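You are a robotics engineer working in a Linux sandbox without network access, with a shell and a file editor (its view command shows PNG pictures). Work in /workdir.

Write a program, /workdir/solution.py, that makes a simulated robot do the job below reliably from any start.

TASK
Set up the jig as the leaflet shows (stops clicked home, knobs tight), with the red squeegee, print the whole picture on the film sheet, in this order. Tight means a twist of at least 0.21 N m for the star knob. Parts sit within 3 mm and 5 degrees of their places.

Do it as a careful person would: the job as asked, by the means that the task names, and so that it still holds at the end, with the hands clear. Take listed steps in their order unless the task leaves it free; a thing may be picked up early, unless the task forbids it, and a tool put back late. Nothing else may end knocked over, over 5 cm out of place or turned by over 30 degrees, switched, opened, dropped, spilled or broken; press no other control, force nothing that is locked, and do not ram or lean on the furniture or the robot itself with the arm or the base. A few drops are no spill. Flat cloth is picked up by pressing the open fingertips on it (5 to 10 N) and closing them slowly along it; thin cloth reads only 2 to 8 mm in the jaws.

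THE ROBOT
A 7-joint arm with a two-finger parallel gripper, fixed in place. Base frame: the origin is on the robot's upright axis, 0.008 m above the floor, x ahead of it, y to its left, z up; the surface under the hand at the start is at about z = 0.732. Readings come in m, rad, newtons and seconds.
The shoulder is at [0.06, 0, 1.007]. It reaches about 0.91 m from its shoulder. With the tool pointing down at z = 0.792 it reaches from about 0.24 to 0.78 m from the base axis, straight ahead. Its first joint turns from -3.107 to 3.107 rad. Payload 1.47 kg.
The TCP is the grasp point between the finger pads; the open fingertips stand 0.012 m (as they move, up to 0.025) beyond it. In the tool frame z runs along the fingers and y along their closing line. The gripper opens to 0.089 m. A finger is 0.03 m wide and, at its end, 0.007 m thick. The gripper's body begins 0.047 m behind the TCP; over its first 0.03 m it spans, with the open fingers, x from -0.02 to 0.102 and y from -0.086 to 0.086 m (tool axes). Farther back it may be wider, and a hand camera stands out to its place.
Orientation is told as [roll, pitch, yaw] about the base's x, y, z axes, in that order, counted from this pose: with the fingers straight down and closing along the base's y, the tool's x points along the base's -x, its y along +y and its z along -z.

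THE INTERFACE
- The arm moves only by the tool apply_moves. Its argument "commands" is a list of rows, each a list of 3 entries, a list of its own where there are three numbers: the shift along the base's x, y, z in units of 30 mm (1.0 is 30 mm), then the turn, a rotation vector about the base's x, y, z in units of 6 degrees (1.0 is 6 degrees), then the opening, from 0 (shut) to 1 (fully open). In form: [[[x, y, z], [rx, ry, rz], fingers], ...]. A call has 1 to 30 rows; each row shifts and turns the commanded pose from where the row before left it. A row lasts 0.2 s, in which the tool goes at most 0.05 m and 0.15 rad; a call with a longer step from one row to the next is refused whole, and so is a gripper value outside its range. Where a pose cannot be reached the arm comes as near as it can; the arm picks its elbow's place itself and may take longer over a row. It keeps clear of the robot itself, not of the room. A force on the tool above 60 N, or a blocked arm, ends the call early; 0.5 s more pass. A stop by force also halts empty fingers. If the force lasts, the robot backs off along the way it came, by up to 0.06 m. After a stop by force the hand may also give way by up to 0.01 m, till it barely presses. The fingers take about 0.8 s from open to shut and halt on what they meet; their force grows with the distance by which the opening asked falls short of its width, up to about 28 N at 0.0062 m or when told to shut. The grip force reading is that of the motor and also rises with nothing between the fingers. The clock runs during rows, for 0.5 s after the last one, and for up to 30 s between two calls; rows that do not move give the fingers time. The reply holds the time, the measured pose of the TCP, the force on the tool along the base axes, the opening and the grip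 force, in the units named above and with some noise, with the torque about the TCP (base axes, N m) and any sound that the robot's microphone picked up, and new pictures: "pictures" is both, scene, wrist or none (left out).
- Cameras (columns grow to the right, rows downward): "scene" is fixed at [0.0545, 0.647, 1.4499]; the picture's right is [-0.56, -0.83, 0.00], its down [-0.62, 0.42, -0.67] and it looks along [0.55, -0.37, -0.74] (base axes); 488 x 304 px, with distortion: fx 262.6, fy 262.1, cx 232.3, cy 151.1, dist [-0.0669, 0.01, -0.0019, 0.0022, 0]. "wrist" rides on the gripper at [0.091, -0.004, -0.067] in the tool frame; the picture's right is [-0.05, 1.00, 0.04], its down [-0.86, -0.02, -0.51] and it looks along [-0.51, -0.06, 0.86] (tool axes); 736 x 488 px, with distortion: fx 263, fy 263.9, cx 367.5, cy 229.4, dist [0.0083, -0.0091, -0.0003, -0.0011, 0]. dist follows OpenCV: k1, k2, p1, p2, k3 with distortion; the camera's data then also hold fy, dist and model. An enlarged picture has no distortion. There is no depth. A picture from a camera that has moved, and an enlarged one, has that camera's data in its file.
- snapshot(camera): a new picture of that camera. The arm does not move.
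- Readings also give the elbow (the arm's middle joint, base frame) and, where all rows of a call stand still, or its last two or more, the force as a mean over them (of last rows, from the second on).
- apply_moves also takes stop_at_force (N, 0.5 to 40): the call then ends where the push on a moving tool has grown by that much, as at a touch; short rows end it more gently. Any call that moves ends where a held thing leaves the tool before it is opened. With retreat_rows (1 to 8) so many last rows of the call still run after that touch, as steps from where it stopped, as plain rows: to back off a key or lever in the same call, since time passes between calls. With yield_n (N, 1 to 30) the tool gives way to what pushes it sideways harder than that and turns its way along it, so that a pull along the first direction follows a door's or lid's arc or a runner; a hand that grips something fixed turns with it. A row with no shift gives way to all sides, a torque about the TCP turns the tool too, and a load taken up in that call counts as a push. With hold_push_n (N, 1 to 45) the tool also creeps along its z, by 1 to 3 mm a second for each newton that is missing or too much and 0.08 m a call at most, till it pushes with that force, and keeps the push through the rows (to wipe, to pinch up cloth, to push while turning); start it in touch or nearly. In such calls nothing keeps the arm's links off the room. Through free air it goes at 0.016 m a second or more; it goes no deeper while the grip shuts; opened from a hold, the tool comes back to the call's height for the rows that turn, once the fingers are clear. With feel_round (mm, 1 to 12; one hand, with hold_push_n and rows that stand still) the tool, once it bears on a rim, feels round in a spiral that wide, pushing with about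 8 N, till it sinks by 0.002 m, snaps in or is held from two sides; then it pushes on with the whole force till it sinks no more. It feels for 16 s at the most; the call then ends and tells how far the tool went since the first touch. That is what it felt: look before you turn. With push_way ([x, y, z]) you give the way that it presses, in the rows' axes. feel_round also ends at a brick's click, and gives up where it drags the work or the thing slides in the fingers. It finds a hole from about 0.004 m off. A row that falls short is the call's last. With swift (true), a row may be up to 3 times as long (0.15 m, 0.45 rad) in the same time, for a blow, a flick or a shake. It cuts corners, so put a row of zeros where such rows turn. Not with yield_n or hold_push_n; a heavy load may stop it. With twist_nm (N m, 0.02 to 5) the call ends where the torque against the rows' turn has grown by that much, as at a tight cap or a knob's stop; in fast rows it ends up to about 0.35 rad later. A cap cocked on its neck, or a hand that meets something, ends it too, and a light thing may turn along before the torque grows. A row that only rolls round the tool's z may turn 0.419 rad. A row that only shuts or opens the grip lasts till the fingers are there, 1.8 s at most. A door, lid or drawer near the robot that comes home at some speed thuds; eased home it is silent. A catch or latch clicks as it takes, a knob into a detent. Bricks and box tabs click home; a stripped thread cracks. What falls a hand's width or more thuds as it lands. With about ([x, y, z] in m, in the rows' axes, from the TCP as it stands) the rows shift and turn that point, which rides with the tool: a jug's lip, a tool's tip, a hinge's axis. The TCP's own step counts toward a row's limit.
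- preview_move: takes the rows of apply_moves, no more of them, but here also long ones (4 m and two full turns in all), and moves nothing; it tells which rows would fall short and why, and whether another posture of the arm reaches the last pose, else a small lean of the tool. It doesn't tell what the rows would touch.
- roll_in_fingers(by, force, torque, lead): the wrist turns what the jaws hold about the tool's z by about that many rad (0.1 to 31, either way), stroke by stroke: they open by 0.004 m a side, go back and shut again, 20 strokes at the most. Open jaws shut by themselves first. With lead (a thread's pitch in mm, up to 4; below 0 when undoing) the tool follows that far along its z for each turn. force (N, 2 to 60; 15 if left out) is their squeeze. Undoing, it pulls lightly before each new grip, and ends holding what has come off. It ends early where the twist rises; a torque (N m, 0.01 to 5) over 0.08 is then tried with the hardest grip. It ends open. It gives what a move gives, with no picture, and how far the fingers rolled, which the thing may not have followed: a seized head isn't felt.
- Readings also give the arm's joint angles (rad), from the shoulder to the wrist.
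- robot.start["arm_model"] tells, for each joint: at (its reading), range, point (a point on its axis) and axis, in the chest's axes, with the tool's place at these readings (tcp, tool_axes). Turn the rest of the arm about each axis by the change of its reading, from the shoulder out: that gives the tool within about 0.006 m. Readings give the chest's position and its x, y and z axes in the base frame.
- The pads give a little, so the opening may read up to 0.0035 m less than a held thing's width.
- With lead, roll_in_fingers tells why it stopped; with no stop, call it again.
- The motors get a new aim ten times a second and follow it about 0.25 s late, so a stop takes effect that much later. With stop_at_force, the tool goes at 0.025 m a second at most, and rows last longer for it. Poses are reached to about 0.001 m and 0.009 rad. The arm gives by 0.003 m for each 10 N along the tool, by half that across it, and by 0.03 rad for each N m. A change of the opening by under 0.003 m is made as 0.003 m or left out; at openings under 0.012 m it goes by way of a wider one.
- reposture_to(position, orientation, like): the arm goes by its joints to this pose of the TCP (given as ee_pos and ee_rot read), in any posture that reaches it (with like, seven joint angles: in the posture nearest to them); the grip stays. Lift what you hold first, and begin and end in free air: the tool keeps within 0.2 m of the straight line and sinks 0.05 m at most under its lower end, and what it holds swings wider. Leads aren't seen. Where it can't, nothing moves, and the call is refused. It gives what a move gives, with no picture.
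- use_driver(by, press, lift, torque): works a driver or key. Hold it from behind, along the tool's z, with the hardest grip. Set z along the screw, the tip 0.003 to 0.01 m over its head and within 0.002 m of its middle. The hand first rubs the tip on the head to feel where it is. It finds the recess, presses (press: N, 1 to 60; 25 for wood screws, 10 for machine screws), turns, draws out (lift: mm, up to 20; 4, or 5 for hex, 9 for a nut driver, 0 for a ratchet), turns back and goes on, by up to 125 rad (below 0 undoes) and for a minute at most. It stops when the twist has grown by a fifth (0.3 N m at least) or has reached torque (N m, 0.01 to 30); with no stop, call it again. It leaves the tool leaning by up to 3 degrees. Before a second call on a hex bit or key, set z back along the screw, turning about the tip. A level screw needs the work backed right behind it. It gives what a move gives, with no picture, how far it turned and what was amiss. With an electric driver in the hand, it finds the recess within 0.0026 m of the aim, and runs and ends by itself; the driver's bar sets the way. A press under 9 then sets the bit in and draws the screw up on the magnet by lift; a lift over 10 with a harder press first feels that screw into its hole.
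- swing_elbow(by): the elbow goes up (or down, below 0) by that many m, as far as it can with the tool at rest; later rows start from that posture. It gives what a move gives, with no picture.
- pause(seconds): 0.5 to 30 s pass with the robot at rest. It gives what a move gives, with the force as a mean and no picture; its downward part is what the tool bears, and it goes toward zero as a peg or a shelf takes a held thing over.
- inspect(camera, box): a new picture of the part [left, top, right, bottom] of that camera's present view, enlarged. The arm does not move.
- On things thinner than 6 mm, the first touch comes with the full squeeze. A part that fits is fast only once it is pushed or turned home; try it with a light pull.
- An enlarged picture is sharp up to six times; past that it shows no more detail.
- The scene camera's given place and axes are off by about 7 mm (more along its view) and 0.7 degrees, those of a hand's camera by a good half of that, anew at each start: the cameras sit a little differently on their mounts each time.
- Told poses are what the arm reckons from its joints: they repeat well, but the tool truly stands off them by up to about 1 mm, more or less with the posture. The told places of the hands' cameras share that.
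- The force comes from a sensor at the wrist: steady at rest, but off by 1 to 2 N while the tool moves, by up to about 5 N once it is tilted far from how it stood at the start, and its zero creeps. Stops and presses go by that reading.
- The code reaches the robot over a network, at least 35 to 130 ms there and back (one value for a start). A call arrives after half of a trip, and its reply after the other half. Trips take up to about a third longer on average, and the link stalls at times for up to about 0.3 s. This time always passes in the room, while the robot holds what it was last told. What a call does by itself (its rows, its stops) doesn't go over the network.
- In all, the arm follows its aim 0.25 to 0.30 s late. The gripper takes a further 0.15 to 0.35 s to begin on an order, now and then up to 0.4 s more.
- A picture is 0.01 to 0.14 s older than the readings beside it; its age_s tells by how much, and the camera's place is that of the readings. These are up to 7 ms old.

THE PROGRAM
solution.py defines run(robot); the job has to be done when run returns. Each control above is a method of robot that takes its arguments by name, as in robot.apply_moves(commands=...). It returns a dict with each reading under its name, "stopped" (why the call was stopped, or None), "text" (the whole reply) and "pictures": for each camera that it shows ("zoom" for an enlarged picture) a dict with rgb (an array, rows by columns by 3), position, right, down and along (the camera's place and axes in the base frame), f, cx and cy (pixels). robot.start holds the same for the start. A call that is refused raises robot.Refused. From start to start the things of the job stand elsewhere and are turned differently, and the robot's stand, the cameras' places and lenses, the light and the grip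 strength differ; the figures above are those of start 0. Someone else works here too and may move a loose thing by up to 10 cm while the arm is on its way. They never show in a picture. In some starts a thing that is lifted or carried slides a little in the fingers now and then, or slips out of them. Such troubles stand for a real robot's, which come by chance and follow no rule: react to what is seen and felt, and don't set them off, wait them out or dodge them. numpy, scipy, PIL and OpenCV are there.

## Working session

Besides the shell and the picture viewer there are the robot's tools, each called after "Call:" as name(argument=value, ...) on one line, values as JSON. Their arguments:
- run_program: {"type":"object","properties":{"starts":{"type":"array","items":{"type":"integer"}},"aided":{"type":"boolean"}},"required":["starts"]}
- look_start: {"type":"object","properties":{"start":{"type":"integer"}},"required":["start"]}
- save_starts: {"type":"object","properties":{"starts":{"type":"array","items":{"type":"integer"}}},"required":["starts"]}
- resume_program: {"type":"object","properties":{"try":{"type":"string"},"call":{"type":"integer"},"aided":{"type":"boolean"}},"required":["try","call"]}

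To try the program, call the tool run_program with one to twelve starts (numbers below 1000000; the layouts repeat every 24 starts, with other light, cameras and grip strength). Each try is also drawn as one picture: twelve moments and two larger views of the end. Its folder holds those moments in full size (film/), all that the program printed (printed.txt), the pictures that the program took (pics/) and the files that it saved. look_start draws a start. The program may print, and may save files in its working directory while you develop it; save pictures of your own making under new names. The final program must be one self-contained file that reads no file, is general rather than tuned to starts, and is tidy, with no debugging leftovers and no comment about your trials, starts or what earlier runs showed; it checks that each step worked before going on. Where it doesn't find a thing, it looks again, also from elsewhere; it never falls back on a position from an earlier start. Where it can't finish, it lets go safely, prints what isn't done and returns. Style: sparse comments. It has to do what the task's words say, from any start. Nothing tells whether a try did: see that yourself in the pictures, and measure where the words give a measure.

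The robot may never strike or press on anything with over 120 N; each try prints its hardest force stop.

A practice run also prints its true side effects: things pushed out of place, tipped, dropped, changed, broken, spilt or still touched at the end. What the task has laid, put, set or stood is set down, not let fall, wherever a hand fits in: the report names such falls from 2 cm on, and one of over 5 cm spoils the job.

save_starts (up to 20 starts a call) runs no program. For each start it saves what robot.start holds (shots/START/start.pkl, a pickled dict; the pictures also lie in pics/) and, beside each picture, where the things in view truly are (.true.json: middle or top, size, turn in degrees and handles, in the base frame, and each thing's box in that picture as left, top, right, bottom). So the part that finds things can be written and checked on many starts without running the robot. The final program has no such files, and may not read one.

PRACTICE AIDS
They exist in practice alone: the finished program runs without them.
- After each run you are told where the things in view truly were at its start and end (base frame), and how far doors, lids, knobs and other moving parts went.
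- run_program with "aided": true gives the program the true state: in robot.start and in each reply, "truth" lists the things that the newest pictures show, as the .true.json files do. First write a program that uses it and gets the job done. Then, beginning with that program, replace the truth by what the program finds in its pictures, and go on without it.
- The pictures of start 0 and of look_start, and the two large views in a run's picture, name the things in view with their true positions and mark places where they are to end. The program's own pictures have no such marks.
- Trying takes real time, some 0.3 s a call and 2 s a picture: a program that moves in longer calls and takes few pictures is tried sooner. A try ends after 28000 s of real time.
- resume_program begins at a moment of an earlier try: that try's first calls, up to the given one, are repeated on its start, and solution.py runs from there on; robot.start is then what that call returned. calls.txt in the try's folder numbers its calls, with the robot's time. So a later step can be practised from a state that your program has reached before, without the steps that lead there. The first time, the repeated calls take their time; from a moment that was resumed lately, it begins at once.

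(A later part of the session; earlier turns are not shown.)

```bash
cd /workdir && cat src/n_handle.py
```

```text
class Handler(Looker):
    """Taking things and putting them down."""

    def strain(self, tool, points, skip, least):
        """What it costs to have the hand there, as tight places and stretched joints do."""
        room = self.room(tool, points, skip)
        q = self.reach(tool) if room > least else None
        if q is None:
            return np.inf
        return 200 * max(0.0, 0.006 - room) + 0.05 * abs(q[6]) + max(0.0, 0.7 - q[3]) + 2 * max(0.0, 0.35 - abs(q[5]), q[3] - 2.8)

    def effort(self, thing, grip, skip=()):
        """What it costs to take the thing with this grip; sets how wide the fingers open for it."""
        least = np.inf
        for slack, extra in ((0.014, 0), (0.007, 0.4)):
            if extra < least:
                cost = extra + self.strain(grip.tool(thing.pose), self.hand.points(grip.width + slack), [thing, *skip], 0.002)
                if cost < least:
                    least, grip.opening = cost, grip.width + slack
        return grip.cost + least

    def best_grip(self, thing, grips, most=1.5):
        best = None
        for grip in sorted(grips, key=lambda g: g.cost):
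            effort = self.effort(thing, grip) if grip.cost < most else np.inf
            if effort < most:
                most, best = effort, grip
        return best

    def choose(self, thing, grips, places, most=3.0):
        """The best grip and place that go together, or None. places(grip) gives poses for the thing."""
        best = None
        for grip in sorted(grips, key=lambda g: g.cost):
            effort = self.effort(thing, grip) if grip.cost < most else np.inf
            for place in places(grip) if effort < most else ():
                cost = effort + self.strain(grip.tool(place), self.hand.points(grip.width + 0.009), [thing], 0.0015)
                cost += 0.03 * norm(turn_of(place.R @ thing.pose.R.T))
                if cost < most:
                    most, best = cost, (grip, place)
        return best

    def tight_grip(self, thing):
        """The rough grip that leaves the hand most room."""
        def badness(x):
            grip = rough_grip(thing, *x)
            tool = grip.tool(thing.pose)
            room = self.room(tool, self.hand.points(grip.width + 0.007), [thing])
            possible = room > 0.002 and self.reach(tool) is not None
            return grip.cost + 500 * (max(0.0, 0.005 - room) + self.kin.overreach(tool, 0.009)) + 2 * (not possible)

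        bounds = [(-np.pi, np.pi), (-0.8, 0.9)] + [(-1, 1)] * 3
        for seed in range(0 if thing.kind in ("screen", "squeegee") else 3):
            grip = rough_grip(thing, *differential_evolution(badness, bounds, maxiter=45, popsize=10, polish=False,
                                                             seed=seed + 4 * thing.failures).x)
            if self.effort(thing, grip) < np.inf:
                return grip
        return None

    def turned(self, grip, pose, count=12):
        """The pose turned about the upright in steps that square the hand with the jig."""
        first = self.jig.yaw - tool_yaw(grip.tool(pose).R)
        return [Pose(pose.p, rz(first + k * 2 * np.pi / count) @ pose.R) for k in range(count)]

    def free_spots(self, thing):
        """Bare places of the table within easy reach, the best first."""
        spots = []
        for x, y in itertools.product(np.arange(-0.12, 0.32, 0.025), np.arange(-0.6, 0.55, 0.025)):
            spot = self.bench.top([x, y, 0])
            if 0.3 < self.kin.radius(spot) < 0.68:
                gap = self.bench.gap(spot[None], np.zeros(1), [thing], 0.08)
                if gap > 0.035:
                    spots.append((0.1 * norm(spot - thing.pose.p) + 0.1 * abs(self.kin.radius(spot) - 0.5) - gap, spot))
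        return [spot for _, spot in sorted(spots, key=lambda s: s[0])]

    def take(self, thing, grip):
        arm, tool = self.arm, grip.tool(thing.pose)
        thing.failures += 1
        self.travel(tool.shifted(0.038 * (UP if thing.kind in ROUND or grip.rough else thing.pose.R[:, 2])), grip.opening)
        if thing.failures % 2:
            self.recheck(thing)
        thing.bad_grips.append(tool.R)
        if arm.move(tool, 0.005, rest=1, stop_at_force=6) and arm.height_over(tool) > 0.003:
            raise Failed(f"the fingers met something beside the {thing.kind}")
        arm.jaws(0.0)
        if not (0.012 if grip.rough else grip.width - 0.0045) < arm.width < grip.width + 0.003:
            arm.jaws(max(grip.opening, arm.width + 0.006))
            raise Failed(f"the fingers missed the {thing.kind}")
        self.held, self.hold = thing, slide(grip.hold, arm.pose.inv() * tool)
        self.origin = thing.pose
        thing.failures, thing.bad_grips = 0, []

    def check_grip(self):
        if self.arm.width < 0.008:
            raise Failed(f"the {self.held.kind} slipped out")

    def has_slid(self):
        """Sees how a large thing sits between the pads. Small ones show too little, and are felt into place."""
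        thing, tool = self.held, self.arm.pose
        self.check_grip()
        if thing.kind in ROUND:
            return False
        thing.pose = tool * self.hold
        new = self.fit(thing, 0.04, spread=(0.002, 0.0003, 0.002, 0.003, 0.05, 0.003),
                       move=lambda _, x: tool * Pose(x[:3], turn(x[3:6])) * self.hold)[0]
        hold = slide(self.hold, tool.inv() * new.pose * self.hold.inv())
        shift = np.linalg.norm(hold(thing.corners) - self.hold(thing.corners), axis=1).max()
        log('slid', shift, off_truth(self, thing))
        if new.quality < 0.6 or shift < 0.004:
            return False
        thing.pose, self.hold = tool * hold, hold
        return True

    def carry(self, place, height, look=True):
        """Brings the held thing that high above the place. Returns the tool's pose that has it at the place."""
        for _ in range(3):
            self.travel((place * self.hold.inv()).raised(height))
            if not (look and self.has_slid()):
                return place * self.hold.inv()
        raise Failed(f"the {self.held.kind} keeps sliding in the fingers")

    def release(self, place):
        thing = self.held
        self.arm.jaws(self.arm.width + 0.009)
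        thing.pose, thing.fallen, self.held = place, False, None
        self.arm.rise(0.045)
        return thing

    def set_down(self, place, look=True):
        self.press(self.carry(place, 0.06 if self.held.kind in ("screen", "squeegee") else 0.03, look), 4, 0.003)
        self.check_grip()
        self.release(place)

    def drag(self, thing):
        """Draws a thing that leaves the fingers no room a little way into the open, pressing on its top."""
        spots = [thing.pose([x, 0, 0]) for x in ((0, 0.07, -0.07, 0.1, -0.1) if thing.kind == "bar" else (0,))]
        ways = heading(thing.pose.R[:, 2]) + vec(0, np.pi) if thing.lying else thing.pose.yaw + np.arange(8) * np.pi / 4
        drags = [(spot, 0.025 * level(way)) for spot in spots for way in ways]
        drags.sort(key=lambda drag: -self.bench.gap(sum(drag)[None], np.zeros(1), [thing], 0.1))
        for spot, shift in drags[:len(drags) // 3 + 1]:
            try:
                tool = self.poke(spot + thing.rest_height * UP, shift)
            except Failed:
                continue
            self.press(tool, 4)
            self.arm.move(self.arm.aim.shifted(shift), 0.003, hold_push_n=5, push_way=[0, 0, -1])
            self.arm.rise(0.04)
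            return self.bench.forget(thing)
        raise Failed(f"no way to take the {thing.kind}")

    def rearrangements(self, thing):
        """Grips that get a thing nearer to standing right, or at least away, each with the axes that it will rest in."""
        if thing.upside_down or thing.lying and thing.kind != "stop":
            grip = self.best_grip(thing, raising_grips(thing) if thing.lying else toppling_grips(thing))
            if grip:
                yield grip, grip.axes
        grip = self.best_grip(thing, plain_grips(thing)) or self.tight_grip(thing)
        if grip:
            yield grip, thing.pose.R if thing.kind in ROUND else grip.axes

    def make_room(self, thing, neighbours=True):
        """Moves the thing to a bare place where a working grip can be taken; else moves what hems it in."""
        def good(pose):
            there = Thing(thing.kind, pose)
            if self.bench.gap(pose(points), np.zeros(len(points)), [thing]) < 0.015 or not self.bench.bears(pose(points)):
                return False
            return there.upside_down or any(self.effort(there, g, [thing]) < 0.4 for g in working_grips(there) if g.cost < 0.1)

        points, grip = thing.points(), None
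        for grip, axes in self.rearrangements(thing):
            rise = Thing(thing.kind, Pose(R=axes)).rest_height
            for spot in self.free_spots(thing)[:40]:
                places = list(filter(good, (Pose(spot + rise * UP, rz(k * np.pi / 6) @ axes) for k in range(12))))
                plan = self.choose(thing, [grip], lambda _: places, np.inf)
                if plan:
                    self.take(thing, grip)
                    return self.set_down(plan[1], look=not grip.rough)
        near = [(t.distance(thing.pose(points)).min(), k, t) for k, t in enumerate(self.bench.all("bar", *ROUND))
                if not t.fixed and t is not thing]
        thing.failures += 1
        if neighbours and not grip and near and min(near)[0] < 0.05 and thing.failures % 4:
            return self.make_room(min(near)[2], False)
        return self.drag(thing)

    def fetch(self, kind, places):
        """Takes up a thing of this kind so that it can go to one of places(thing, grip). Returns that place."""
        for _ in range(4):
            thing = self.find(kind)
            ready = thing.way_known if kind == "stop" else not thing.lying
            on_film = thing.lying and within(*self.jig.local(thing.pose.p)[:2], FILM, 0.02)
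            grips = working_grips(thing) if ready and not on_film else []
            plan = self.choose(thing, grips, lambda grip: places(thing, grip))
            if plan:
                self.take(thing, plan[0])
                return plan[1]
            self.make_room(thing)
        raise Failed(f"no way to take the {kind}")

    def let_go(self):
        """Puts back what is still held, or looks where it fell, and lifts the hand clear."""
        arm, thing = self.arm, self.held
        arm.jaws(arm.opening)
        if thing and arm.width < 0.008:
            self.bench.forget(thing)
            self.held = None
            arm.jaws(0.016)
        arm.rise(0.06 if arm.pose.p[2] < self.table + 0.11 else 0.0)
        if self.held:
            self.set_down(self.origin)
        elif thing:
            self.search(thing.kind, len(self.bench.loose(thing.kind)) + 1)
```

```bash
cd /workdir && cat src/p_job.py
```

```text
TWIST = 0.3
PRINT_FORCE = 13.0


class Job(Handler):
    def __init__(self, robot):
        super().__init__(robot)
        self.begun = []
        self.rack = self.bare = None
        self.strokes = 0

    def is_caught(self):
        """Feels whether a pin holds the part from both sides."""
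        arm, middle, felt = self.arm, self.arm.aim, []
        for side in (1, -1):
            arm.move(middle.shifted(side * 0.0027 * middle.R[:, 1]), 0.003, rest=2)
            felt.append(np.array([arm.pose.p, -arm.force]) @ middle.R[:, 1])
        arm.move(middle)
        play, force = felt[0] - felt[1]
        log('caught', round(play * 1000, 1), round(force, 1))
        return force > 2 + 1000 * play

    def slip_on(self, tool, slack, depth):
        """Lowers the held part onto a pin that goes so deep into it, feeling for the hole if it lands on the tip."""
        arm = self.arm
        self.press(tool, 4, 0.004)
        for force, radius in ((6, 4), (12, 7)):
            found = arm.height_over(tool) < slack
            self.check_grip()
            found = found or arm.push(force, feel_round=radius)
            self.check_grip()
            log('slip_on', arm.height_over(tool))
            if found and (arm.height_over(tool) < 0.01 if depth > 0.02 else self.is_caught()):
                return
        raise Failed(f"the {self.held.kind} did not go on")

    def sits(self, kind, home):
        """Sees whether such a part is at its place; if so, it counts as part of the jig from now on."""
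        near = [t for t in self.bench.all(kind) if norm((t.pose.p - home.p)[:2]) < 0.012]
        self.hover(home.p + (0.22 if kind in ROUND else 0.26) * UP)
        view = self.zoom(home.p, 0.035) if kind in ROUND else self.look()
        shot, thing = Shot(view, kind), Thing(kind, home)
        if kind in ROUND:
            thing = fit_round(shot, view.project(home.p), home.p[2] - thing.rest_height, True)
        else:
            thing.quality = fit_outline([shot], thing, (0.005, 0.002, 0.001), least=0.5)
        off = norm(thing.pose.p - home.p) if kind in ROUND else np.abs(thing.pose(thing.corners) - home(thing.corners)).max()
        log('sits', kind, round(thing.quality, 2), off, off_truth(self, thing))
        if thing.quality < 0.6 or off > (0.0025 if kind == "screen" else 0.0035):
            for other in near:
                other.fixed, other.quality = False, 0.0
            return None
        thing.pose, thing.fixed = Pose(home.p, thing.pose.R), True
        self.bench.forget(*near)
        self.bench.things.append(thing)
        return thing

    def mount(self, kind, home, put):
        """Puts a part in its place, unless an earlier try has left one there."""
        there = home in self.begun and self.sits(kind, home)
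        self.begun.append(home)
        if not there:
            put(kind, home)
            there = self.sits(kind, home)
        if not there:
            raise Failed(f"the {kind} is not at its place")
        return there

    def put_round(self, kind, home):
        def places(thing, grip):
            pose = Pose(home.p, grip.axes)
            lowest = grip.tool(pose)(self.hand.points(grip.width)[:, :3])[:, 2].min()
            return self.turned(grip, pose.raised(max(0.0, self.jig.p[2] + 0.002 - lowest)))

        depth = {"stop": PIN_HEIGHT, "spacer": STUD_HEIGHT, "knob": 0.007}[kind]
        place = self.fetch(kind, places)
        self.arm.heard.clear()
        self.slip_on(self.carry(place, depth + 0.016), 0.0025, depth)
        self.release(Pose(home.p, place.R))

    def put_screen(self, kind, home):
        arm, clear = self.arm, self.jig.R @ vec(-0.0025, -0.0025, 0)
        tool = self.carry(self.fetch(kind, lambda thing, grip: [home.shifted(clear)]), 0.063)
        height = self.press(tool, 7, 0.004)
        log('screen down', height)
        self.check_grip()
        if not -0.005 < height < 0.012:
            raise Failed("the screen does not lie flat")
        arm.move(arm.aim.shifted(-clear + 0.0005 * UP), 0.001, stop_at_force=6)
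        self.release(home)

    def put_bar(self, kind, home):
        place = self.fetch(kind, lambda thing, grip: [home, home * Pose(R=rz(np.pi))])
        self.slip_on(self.carry(place, 0.039), 0.004, 0.023)
        self.release(place)

    def fit_stop(self, home):
        def clicked():
            return any("snap" in sound for sound in self.arm.heard)

        stop = self.mount("stop", home, self.put_round)
        tool = self.poke(home.p + stop.rest_height * UP)
        for force, step in ((15, 0.002), (30, 0.002), (40, 0.002), (40, 0.004)):
            height = self.press(tool, force, step)
            log('stop pressed', height, self.arm.heard)
            if clicked() or abs(height) > 0.006:
                break
        self.arm.rise(0.02)
        if abs(height) > 0.003 or not clicked():
            stop.fixed = abs(height) < 0.003
            raise Failed("the stop did not click home")

    def fit_knob(self, home):
        arm, knob = self.arm, self.mount("knob", home, self.put_round)
        tools = [pinch(home.p, knob.pose.yaw + k * np.pi / 3, 0, 0.03, 0.007) for k in range(6)]
        tool = self.nearest(tools, self.hand.points(0.045), 0.002, [knob])
        self.travel(tool.raised(0.03), 0.045)
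        if arm.move(tool, 0.005, rest=1, stop_at_force=6):
            raise Failed("the fingers met something beside the knob")
        for _ in range(4):
            stopped = arm.screw(31, torque=TWIST)
            if stopped:
                break
        arm.rise(0.03)
        seated = home.raised(-0.0065)
        height = self.press(self.poke(home.p + knob.rest_height * UP).raised(-0.0065), 3)
        arm.rise(0.02)
        log('knob top', height)
        knob.pose = seated.raised(height)
        if "torque asked" not in (stopped or "") or abs(height) > 0.003:
            raise Failed("the knob is not tight")

    def square_screen(self, home):
        """Pushes the screen up to its stops from within, if it has left them."""
        arm = self.arm
        for _ in range(3):
            if self.sits("screen", home):
                return
            tool = self.poke(home.p + 0.002 * UP)
            if arm.move(tool, 0.005, stop_at_force=4):
                break
            for way in (0.09 * home.R[:, 1], 0.12 * home.R[:, 0]):
                arm.move(tool.shifted(way), 0.005, stop_at_force=10)
                arm.move(tool, 0.02)
        raise Failed("the screen is not at its stops")

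    def stroke(self, place):
        """Draws the lip from the ink over the mesh. Returns whether it went all the way, pressing as it should."""
        arm, tool = self.arm, self.carry(place, 0.04)
        free = arm.force[2]
        if not -0.008 < self.press(tool, 5, 0.004) < 0.012:
            raise Failed("the lip did not reach the mesh")
        arm.follow([arm.aim] * 8, hold_push_n=PRINT_FORCE)
        push = PRINT_FORCE + float(np.clip(PRINT_FORCE - (arm.force[2] - free), -1, 4))
        stopped = arm.move(arm.aim.shifted(-0.19 * self.jig.R[:, 0]), 0.0066, hold_push_n=push)
        pressed = arm.force[2] - free
        log('stroke', push, pressed, stopped)
        self.check_grip()
        arm.rise(0.045)
        return not stopped and pressed > 10.5

    def bare_share(self):
        """How much of the stencil's middle shows teal; ink drawn over it lessens that."""
        view, xs = self.look_down(self.jig([0, 0, 0.26])), np.arange(-0.05, 0.05, 0.001)
        plan, valid = view.plan(self.jig.raised(STRIP_HEIGHT), xs, xs, tint(view, "screen"))
        log('bare', plan[valid].mean())
        return plan[valid].mean()

    def print_picture(self):
        start = self.jig([0.108, 0, 0.0545])
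        if self.bare is None:
            self.rack, self.bare = self.find("squeegee").pose, self.bare_share()
        place = self.fetch("squeegee", lambda thing, grip: [Pose(start, rz(self.jig.yaw + a)) for a in (0, np.pi)])
        for _ in range(4):
            if self.strokes < 2:
                self.strokes += self.stroke(place)
        self.slip_on(self.carry(self.rack, 0.06), 0.004, 0.04)
        self.release(self.rack)
        if self.strokes < 2 or self.bare_share() > 0.85 * self.bare:
            self.strokes = 0
            raise Failed("the ink was not drawn over the whole stencil")

    def steps(self):
        def at(point, height):
            return self.jig * Pose(point + height * UP)

        yield "look over the table", self.survey, lambda: ()
        for k, pin in enumerate(PINS):
            yield f"stop {k + 1}", self.fit_stop, lambda: (at(pin, 0.0105),)
        yield "screen", self.mount, lambda: ("screen", at(0, 0.0155), self.put_screen)
        for k, stud in enumerate(STUDS):
            yield f"spacer {k + 1}", self.mount, lambda: ("spacer", at(stud, 0.0135), self.put_round)
        for k, stud in enumerate(STUDS[::2]):
            yield f"bar {k + 1}", self.mount, lambda: ("bar", at(stud * (0, 1, 0), 0.0325), self.put_bar)
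        yield "screen at its stops", self.square_screen, lambda: (at(0, 0.0155),)
        for k, stud in enumerate(STUDS):
            yield f"knob {k + 1}", self.fit_knob, lambda: (at(stud, 0.056),)
        yield "print", self.print_picture, lambda: ()

    def attempt(self, step, args, tries=10):
        """Returns None once the step has worked, else why its last try failed."""
        for _ in range(tries):
            try:
                step(*args)
                return None
            except (Failed, self.robot.Refused) as error:
                why = str(error)
                log('FAILED', step.__name__, why)
                snap(self)
            if step != self.let_go:
                self.attempt(self.let_go, (), 3)
        return why

    def withdraw(self):
        self.let_go() if self.held else self.arm.jaws(self.arm.opening)
        self.climb(self.arm.aim, self.arm.aim.raised(max(0.0, self.table + 0.22 - self.arm.aim.p[2])))

    def work(self):
        steps = self.steps()
        for k, (name, step, args) in enumerate(steps):
            if k < G.get('from', 0): continue
            log('STEP', k, name); k and save_state(self, f's{k}')
            why = self.attempt(step, args())
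            if why:
                self.attempt(self.withdraw, (), 2)
                print(f"Not done ({why}):", ", ".join([name] + [later for later, _, _ in steps]))
                return
        print("The jig is set up and the picture is printed.")
```

```bash
cd /workdir && cat src/a_core.py src/b_arm.py src/h_hand.py src/i_grip.py src/k_eye.py
```

```text
"""Sets up the screen printing jig and prints the picture on the film sheet."""
import copy
import itertools

import cv2
import numpy as np
from scipy import ndimage
from scipy.optimize import differential_evolution, least_squares, minimize
from scipy.spatial.transform import Rotation

MM = 0.001
UP = np.array([0.0, 0.0, 1.0])
TOOL_DOWN = np.diag([-1.0, 1.0, -1.0])
OPEN = 0.0888


class Failed(Exception):
    """A step did not work; it may be tried again."""


def vec(*v):
    return np.array(v, float)


def unit(v):
    return v / np.maximum(np.linalg.norm(v, axis=-1, keepdims=True), 1e-12)


def norm(v):
    return float(np.linalg.norm(v))


def wrap(a, period=2 * np.pi):
    return (a + period / 2) % period - period / 2


def turn(v):
    return Rotation.from_rotvec(v).as_matrix()


def turn_of(R):
    return Rotation.from_matrix(R).as_rotvec()


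def rz(a):
    return turn([0, 0, a])


def heading(v):
    return float(np.arctan2(v[1], v[0]))


def level(a):
    return vec(np.cos(a), np.sin(a), 0)


def tool_axes(yaw, lean=0.0):
    """Fingers down, the camera looking toward yaw; a positive lean swings the hand away from its camera side."""
    return rz(yaw) @ turn([0, lean, 0]) @ TOOL_DOWN


def tip_reach(width):
    """How far the fingertips stand beyond the TCP at this opening."""
    return np.sqrt(0.055 ** 2 - (width / 2 - 0.0089) ** 2) - 0.030


class Pose:
    def __init__(self, p=(0, 0, 0), R=None):
        self.p = np.array(p, float)
        self.R = np.eye(3) if R is None else np.array(R, float)

    def __call__(self, points):
        return np.asarray(points, float) @ self.R.T + self.p

    def __mul__(self, other):
        return Pose(self(other.p), self.R @ other.R)

    def local(self, points):
        return (np.asarray(points, float) - self.p) @ self.R

    def inv(self):
        return Pose(-self.p @ self.R, self.R.T)

    def shifted(self, d):
        return Pose(self.p + d, self.R)

    def raised(self, h):
        return self.shifted(h * UP)

    @property
    def yaw(self):
        return heading(self.R[:, 0])


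class Kinematics:
    def __init__(self, start):
        model = start["arm_model"]
        chest = Pose(start["chest position"], np.array(start["chest axes"]).T)
        self.at = np.array(model["at"])
        self.range = np.array(model["range"])
        self.range[1, 0] = -0.8  # Farther back, the elbow comes near to the robot's own frame.
        self.points = chest(model["point"])
        self.axes = unit(np.array(model["axis"]) @ chest.R.T)
        self.tool = chest * Pose(model["tcp"], np.array(model["tool_axes"]).T)
        self.shoulder = self.points[1]
        wrist = self.wrist(self.points, self.axes)
        self.length = sum(norm(np.cross(end - self.points[3], self.axes[3])) for end in (self.shoulder, wrist))
        self.hand_length, self.wrist_offset = -self.tool.local(wrist)[2], norm(self.tool.local(wrist)[:2])

    @staticmethod
    def wrist(points, axes):
        return points[4] + axes[4] * ((points[5] - points[4]) @ axes[4])

    def forward(self, q):
        turns = Rotation.from_rotvec(self.axes * (q - self.at)[:, None]).as_matrix()
        R, t = np.eye(3), np.zeros(3)
        points, axes = np.empty((7, 3)), np.empty((7, 3))
        for i in range(7):
            points[i], axes[i] = R @ self.points[i] + t, R @ self.axes[i]
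            R = R @ turns[i]
            t = points[i] - R @ self.points[i]
        return Pose(t, R) * self.tool, points, axes

    def bearing(self, p):
        return heading(p - self.shoulder)

    def radius(self, p):
        return norm((p - self.shoulder)[:2])

    def overreach(self, pose, margin):
        """By how much the wrist would be farther from the shoulder than the stretched arm has it, less the margin."""
        flange = pose.p - self.hand_length * pose.R[:, 2] - self.shoulder
        out = level(heading(flange))
        wrist = flange - self.wrist_offset * unit(out - (out @ pose.R[:, 2]) * pose.R[:, 2])
        return max(0.0, norm(wrist) - self.length + margin)

    def drawn_in(self, pose):
        return pose.shifted(-1.1 * self.overreach(pose, 0.005) * level(self.bearing(pose.p)))

    def solve(self, pose, margin=0.12, near=None):
        """Joint angles that reach the pose with room to spare, with the elbow up or near to given ones, or None."""
        bearing = self.bearing(pose.p - 0.247 * pose.R[:, 2])
        q = vec(bearing, 0.2, 0, 1.7, 0, 1.2, wrap(bearing - tool_yaw(pose.R) + np.pi)) if near is None else near.copy()
        free = [0, 1, 3, 4, 5, 6]
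        for _ in range(25):
            tool, points, axes = self.forward(q)
            error = np.r_[pose.p - tool.p, 0.3 * turn_of(pose.R @ tool.R.T)]
            if norm(error) < 1e-4:
                break
            J = np.c_[np.cross(axes, tool.p - points), 0.3 * axes].T[:, free]
            step = np.linalg.solve(J.T @ J + 1e-5 * np.eye(6), J.T @ error)
            q[free] += step * min(1.0, 0.5 / np.abs(step).max())
        else:
            return None
        if near is not None:
            return np.clip(q, self.range[:, 0] + margin, self.range[:, 1] - margin)
        q[6] = wrap(q[6])
        inside = np.all(q > self.range[:, 0] + margin) and np.all(q < self.range[:, 1] - margin)
        return q if inside else None


def tool_yaw(R):
    """The yaw that is left once the tool is turned the shortest way to point down."""
    axis = np.cross(R[:, 2], -UP)
    return heading((turn(unit(axis) * np.arctan2(norm(axis), -R[2, 2])) @ R @ TOOL_DOWN)[:, 0])
OUT_OF_REACH = "out of reach"


class Arm:
    def __init__(self, robot):
        self.robot = robot
        self.kin = Kinematics(robot.start)
        self.heard = []
        self.read(robot.start)
        self.aim = self.pose
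        self.opening = OPEN

    def read(self, reply):
        self.reply = reply
        self.pose = Pose(reply["ee_pos"], Rotation.from_euler("xyz", reply["ee_rot"]).as_matrix() @ TOOL_DOWN)
        self.width = reply["grip_width"]
        self.force = np.array(reply["force"])
        self.torque = np.array(reply["ft_torque"])
        self.joints = np.array(reply["joint angles"])
        self.heard += [line for line in reply["text"].splitlines() if line.startswith("heard")]
        return reply

    def row(self, a, b):
        return [((b.p - a.p) / 0.03).tolist(), (np.degrees(turn_of(b.R @ a.R.T)) / 6).tolist(),
                float(np.clip(self.opening / OPEN, 0, 1))]

    def follow(self, path, rest=0, **options):
        """Runs through the poses, one a row. Returns why the arm stopped early, or None."""
        path = list(path) + [path[-1]] * rest
        for i in range(0, len(path), 30):
            part = path[i:i + 30]
            rows = [self.row(a, b) for a, b in zip([self.aim] + part, part)]
            self.read(self.robot.apply_moves(commands=rows, **options))
            self.aim = part[-1]
            if self.reply["stopped"] or OUT_OF_REACH in self.reply["text"]:
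                self.aim = self.pose
                return self.reply["stopped"] or OUT_OF_REACH
        return None

    @staticmethod
    def line(a, b, step=0.04, swing=0.13):
        spin = turn_of(b.R @ a.R.T)
        n = int(max(norm(b.p - a.p) / step, norm(spin) / swing)) + 1
        return [Pose(a.p + s * (b.p - a.p), turn(s * spin) @ a.R) for s in np.arange(1, n + 1) / n]

    def move(self, goal, step=0.04, swing=0.13, rest=0, **options):
        return self.follow(self.line(self.aim, goal, step, swing), rest, **options)

    def height_over(self, pose):
        return self.pose.p[2] - pose.p[2]

    def catch_up(self):
        """Takes the aim anew if it has drifted, as it does while the tool keeps a push. Call it at rest in free air."""
        drifted = norm(self.pose.p - self.aim.p) > 0.0018 or norm(turn_of(self.pose.R @ self.aim.R.T)) > 0.012
        if drifted:
            self.aim = self.pose
        return drifted

    def rise(self, height):
        self.move(self.aim.raised(height), 0.015, rest=2)
        self.catch_up()

    def push(self, force, **options):
        return self.follow([self.aim] * 3, hold_push_n=force, push_way=[0, 0, -1], **options)

    def screw(self, angle, **options):
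        """Turns what stands between the fingers. Returns why it stopped, or None."""
        self.read(self.robot.roll_in_fingers(by=angle, lead=float(np.sign(angle)), **options))
        self.aim, self.opening = self.pose, self.width
        return self.reply["stopped"]

    def jaws(self, opening):
        self.opening = opening
        self.follow([self.aim])

    def glide(self, q):
        """Goes to these joint angles, in stages that are nearly straight. Returns why it stopped, or None."""
        first = self.joints
        path = [self.kin.forward(step)[0] for step in np.linspace(first, q, 9)]
        bulge = max(norm(pose.p - point) for pose, point in zip(path, np.linspace(path[0].p, path[-1].p, 9)))
        sag = min(path[0].p[2], path[-1].p[2]) - min(pose.p[2] for pose in path)
        if bulge > 0.08 or sag > 0.025:
            return self.glide((first + q) / 2) or self.glide(q)
        angles = Rotation.from_matrix(path[-1].R @ TOOL_DOWN).as_euler("xyz")
        try:
            self.read(self.robot.reposture_to(position=path[-1].p.tolist(), orientation=angles.tolist(), like=q.tolist()))
        except self.robot.Refused:
            return self.follow([pose for a, b in zip([self.aim] + path[1:], path[1:]) for pose in self.line(a, b, 0.03, 0.1)], 1)
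        self.aim = self.pose if self.reply["stopped"] else path[-1]
        log('strayed', np.abs(self.joints - q).max()) if np.abs(self.joints - q).max() > 0.3 else 0
        return self.reply["stopped"]
def skin(near, far, gap):
    """Points on the surface between two rectangles across the tool's z, each as ((x0, x1), (y0, y1), z)."""
    low, high = (np.array([[r[0][k], r[1][k], r[2]] for r in (near, far)]) for k in (0, 1))
    spans = np.r_[np.abs(high - low).max(0)[:2], max(norm(low[1] - low[0]), norm(high[1] - high[0]))]
    s = np.stack(np.meshgrid(*[np.linspace(0, 1, int(span / gap) + 2) for span in spans]), -1).reshape(-1, 3)
    s = s[np.any((s == 0) | (s == 1), 1)]
    low, high = (ends[0] + s[:, 2:] * (ends[1] - ends[0]) for ends in (low, high))
    return low + s * (high - low)


class Hand:
    """The hand as points in the tool frame; the fourth column is the room that each should be given."""

    def __init__(self, bracket):
        def roomy(points, room):
            return np.c_[points, np.full(len(points), room)]

        def both(x, y):
            return (-x, x), (-y, y)

        body = np.r_[skin((*both(0.025, 0.05), -0.047), (*both(0.038, 0.05), -0.153), 0.008),
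                     skin(((-0.056, -0.03), (-0.018, 0.018), -0.081), ((-0.056, -0.03), (-0.018, 0.018), -0.12), 0.008),
                     bracket(skin((*both(0.014, 0.014), 0), (*both(0.014, 0.014), -0.028), 0.007))]
        stalk = np.linspace([0.035, 0, -0.12], bracket([0, 0, -0.014]), 12)
        wrist = rings((40, -155), (56, -168), (45, -185), (48, -205), (48, -225), (48, -245), (48, -265), (35, -290), sides=24)
        self.rigid = np.r_[roomy(body, 0.005), roomy(stalk, 0.014), roomy(wrist, 0.012)]
        self.known = {}

    def points(self, width):
        width = round(width, 3)
        if width not in self.known:
            tip, h = tip_reach(width), width / 2
            pad, back = ((-0.0155, 0.0155), (h, h + 0.007)), ((-0.009, 0.009), (h, h + 0.0145))
            finger = np.r_[skin(((-0.013, 0.013), pad[1], tip), (*pad, tip - 0.0025), 0.003),
                           skin((*pad, tip - 0.0025), (*pad, tip - 0.041), 0.004),
                           skin((*back, tip - 0.008), (*back, tip - 0.041), 0.005)]
            knee = h + 0.052 - 0.22 * h
            links = np.r_[skin(((-0.015, 0.015), (h + 0.002, h + 0.016), tip - 0.041),
                               ((-0.015, 0.015), (0.014 + 0.45 * h, 0.03 + 0.65 * h), -0.047), 0.006),
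                          skin(((-0.007, 0.007), (h + 0.005, h + 0.018), tip - 0.045),
                               ((-0.007, 0.007), (h + 0.02, knee), tip - 0.072), 0.006),
                          skin(((-0.007, 0.007), (0.04, knee), tip - 0.072), ((-0.007, 0.007), (0.04, knee), tip - 0.09), 0.008)]
            side = np.r_[np.c_[finger, np.zeros(len(finger))], np.c_[links, np.full(len(links), 0.002)]]
            self.known[width] = np.r_[side, side * [1, -1, 1, 1], self.rigid]
        return self.known[width]


def pinch(point, yaw, lean, width, below, aside=0.0):
    """The tool's pose that has the point amid the pads, with their lowest corner that far below it."""
    R, slant = tool_axes(yaw, lean), max(abs(lean), 1e-6)
    forward = level(yaw) if lean <= 0 else -level(yaw)
    front = min(below / np.tan(slant), 0.031 / np.cos(slant) - below * np.tan(slant))
    corner = point - below * UP - forward * (front - below * np.tan(slant)) / 2
    return Pose(corner + aside * level(yaw) - R @ vec(-0.0155 if lean > 0 else 0.0155, 0, tip_reach(width)), R)
LEANS = (0, 0.25, -0.25, 0.5, -0.5, 0.8)


class Grip:
    """A way to hold a thing: `hold` is its pose in the tool frame, `axes` how it is to stand from this grip."""

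    def __init__(self, thing, tool, width, cost, rough=False):
        self.hold, self.width, self.rough = tool.inv() * thing.pose, width, rough
        self.cost = cost + sum(np.exp(-4 * norm(turn_of(tool.R @ bad.T)) ** 2) for bad in thing.bad_grips)
        self.opening = width + 0.014
        self.axes = upright(thing.pose.R)

    def tool(self, pose):
        return pose * self.hold.inv()


def plain_grips(thing):
    """Grips from above, with the hand leaning more or less about its closing line."""
    if thing.kind not in ROUND:
        thing = copy.copy(thing)
        thing.pose = Pose(thing.pose.p, upright(thing.pose.R))
    pose, both = thing.pose, vec(0, np.pi)
    if thing.kind == "screen":
        ways = [(pose([0, y, 0.001]), pose.yaw + both, 0.025, 0.009, (0, -0.015, 0.015, -0.03, 0.03), 0) for y in (-0.1025, 0.1025)]
        ways.append((pose([-0.1325, 0, 0.001]), pose.yaw + both + np.pi / 2, 0.025, 0.009, (0,), 0.5))
    elif thing.kind == "bar":
        ways = [(pose.p, pose.yaw + both, 0.04, 0.003, (0, -0.01, 0.01, -0.02, 0.02, -0.035, 0.035, -0.055, 0.055), 0)]
    elif thing.kind == "squeegee":
        ways = [(pose([0, 0, 0.033]), pose.yaw + both + np.pi / 2, 0.022, 0.016, (0,), 0)]
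    elif thing.lying:
        radius, height = ROUND[thing.kind]
        yaws = heading(pose.R[:, 2]) + both
        ways = [(pose.p, yaws, 2 * radius, thing.rest_height - 0.0023, (0, -0.006, 0.006, -0.011, 0.011), 0),
                (pose.p, yaws + np.pi / 2, height, thing.rest_height - 0.003, (0, -0.006, 0.006, -0.011, 0.011), 0.3)]
    elif thing.kind == "knob" and thing.upside_down:
        ways = [(pose.p + 0.005 * UP, pose.yaw + np.arange(0.5, 6) * np.pi / 3, 0.018, 0.007, (0,), 0)]
    elif thing.kind == "knob":
        ways = [(pose([0, 0, 0.008]), pose.yaw + np.arange(6) * np.pi / 3, 0.029, 0.014, (0,), 0)]
    else:
        radius, height = ROUND[thing.kind]
        ways = [(pose.p + (height / 2 - 0.008) * UP, np.arange(12) * np.pi / 6, 2 * radius, 0.008, (0, -0.008, 0.008), 0)]
    return [Grip(thing, pinch(point, yaw, lean, width, below, aside), width, cost + abs(lean) + 25 * abs(aside))
            for point, yaws, width, below, asides, cost in ways for yaw in yaws for aside in asides for lean in LEANS]


def raising_grips(thing):
    """Slanting grips on a lying part, from which a quarter turn of the wrist stands it up."""
    radius, height = ROUND[thing.kind]
    pose, grips = thing.pose, []
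    for end in (1, -1) if thing.kind == "spacer" else (1,):
        point, yaw = pose([0, 0, end * (height / 2 - 0.0045)]), heading(end * pose.R[:, 2])
        below = min(point[2] - pose.p[2] + thing.rest_height - 0.0012, 0.011)
        for flip, lean, cost in ((0, 1.0, 0), (0, 0.87, 0.2), (np.pi, -0.52, 0.3)):
            width = np.ptp(pose(thing.corners) @ level(yaw + np.pi / 2))
            grips.append(Grip(thing, pinch(point, yaw + flip, lean, width, below), width, cost))
            grips[-1].axes = end * upright(end * pose.R)
    return grips


def toppling_grips(thing):
    """Slanting grips on an upturned part, from which a quarter turn of the wrist lays it on its side."""
    width, below, aside = (0.018, 0.007, -0.010) if thing.kind == "knob" else (0.016, 0.013, -0.0135)
    grips = []
    for yaw in thing.pose.yaw + np.arange(0.5, 6) * np.pi / 3:
        tool = pinch(thing.pose.p + 0.005 * UP, yaw, -0.55, width, below, aside)
        grips.append(Grip(thing, tool, width, 0))
        grips[-1].axes = turn(np.pi / 2 * tool.R[:, 1]) @ thing.pose.R
    return grips


def rough_grip(thing, yaw, lean, tilt, aside, depth):
    """A grip askew, good only for getting a part out of a tight place; the last three run from -1 to 1."""
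    point = thing.pose.p
    if thing.kind == "bar":
        yaw -= wrap(yaw - thing.pose.yaw, np.pi)
        below, sideways, along = 0.003, 0.0, 0.095 * aside
    else:
        sideways, along = 0.4 * tilt, 0.012 * aside
        below = np.interp(depth, (-1, 1), (0.002, thing.rest_height - 0.0015) if thing.lying else (0.005, 0.009))
        point = point if thing.lying else point + (thing.rest_height - 0.004) * UP
    width = np.ptp(thing.pose(thing.corners) @ level(yaw + np.pi / 2))
    tool = Pose(point, turn(sideways * level(yaw))) * pinch(np.zeros(3), yaw, lean, width, below, along)
    askew = abs(np.sin(2 * (yaw - heading(thing.pose.R[:, 2])))) if thing.lying else 0.0
    return Grip(thing, tool, width, 0.3 * (abs(lean) + tilt ** 2 + aside ** 2 + askew) + 0.1 * (1 - depth), True)


def working_grips(thing):
    """The grips from which the thing can go to its place."""
    return [] if thing.upside_down else raising_grips(thing) if thing.lying else plain_grips(thing)


def upright(R):
    """These axes, turned the shortest way till the third points up."""
    return turn(unit(np.cross(R[:, 2], UP)) * np.arccos(np.clip(R[2, 2], -1, 1))) @ R
class Eye:
    def __init__(self, arm):
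        self.arm = arm
        self.calibration = Calibration()
        self.lens = View(arm.robot.start["pictures"]["wrist"], arm)
        self.bracket = arm.pose.inv() * self.lens.told

    def camera(self, tool):
        return tool * self.bracket * self.calibration.mount

    def tool_for(self, place, axes):
        """The tool's pose that puts the camera at this place."""
        return Pose(place - self.camera(Pose(R=axes)).p, axes)

    def look(self):
        return View(self.arm.robot.snapshot(camera="wrist")["pictures"]["wrist"], self.arm, self.calibration)

    def zoom(self, point, radius):
        pixels = self.lens.project(point + radius * np.r_[np.eye(3), -np.eye(3)], self.camera(self.arm.pose))
        size = self.lens.size
        half = size / 2 * np.clip((np.ptp(pixels, axis=0) / size).max(), 1 / 6, 0.95)
        middle = np.clip(pixels.mean(0), half, size - half)
        box = [int(v) for v in np.r_[middle - half, middle + half]]
        return View(self.arm.robot.inspect(camera="wrist", box=box)["pictures"]["zoom"], self.arm, self.calibration)
```

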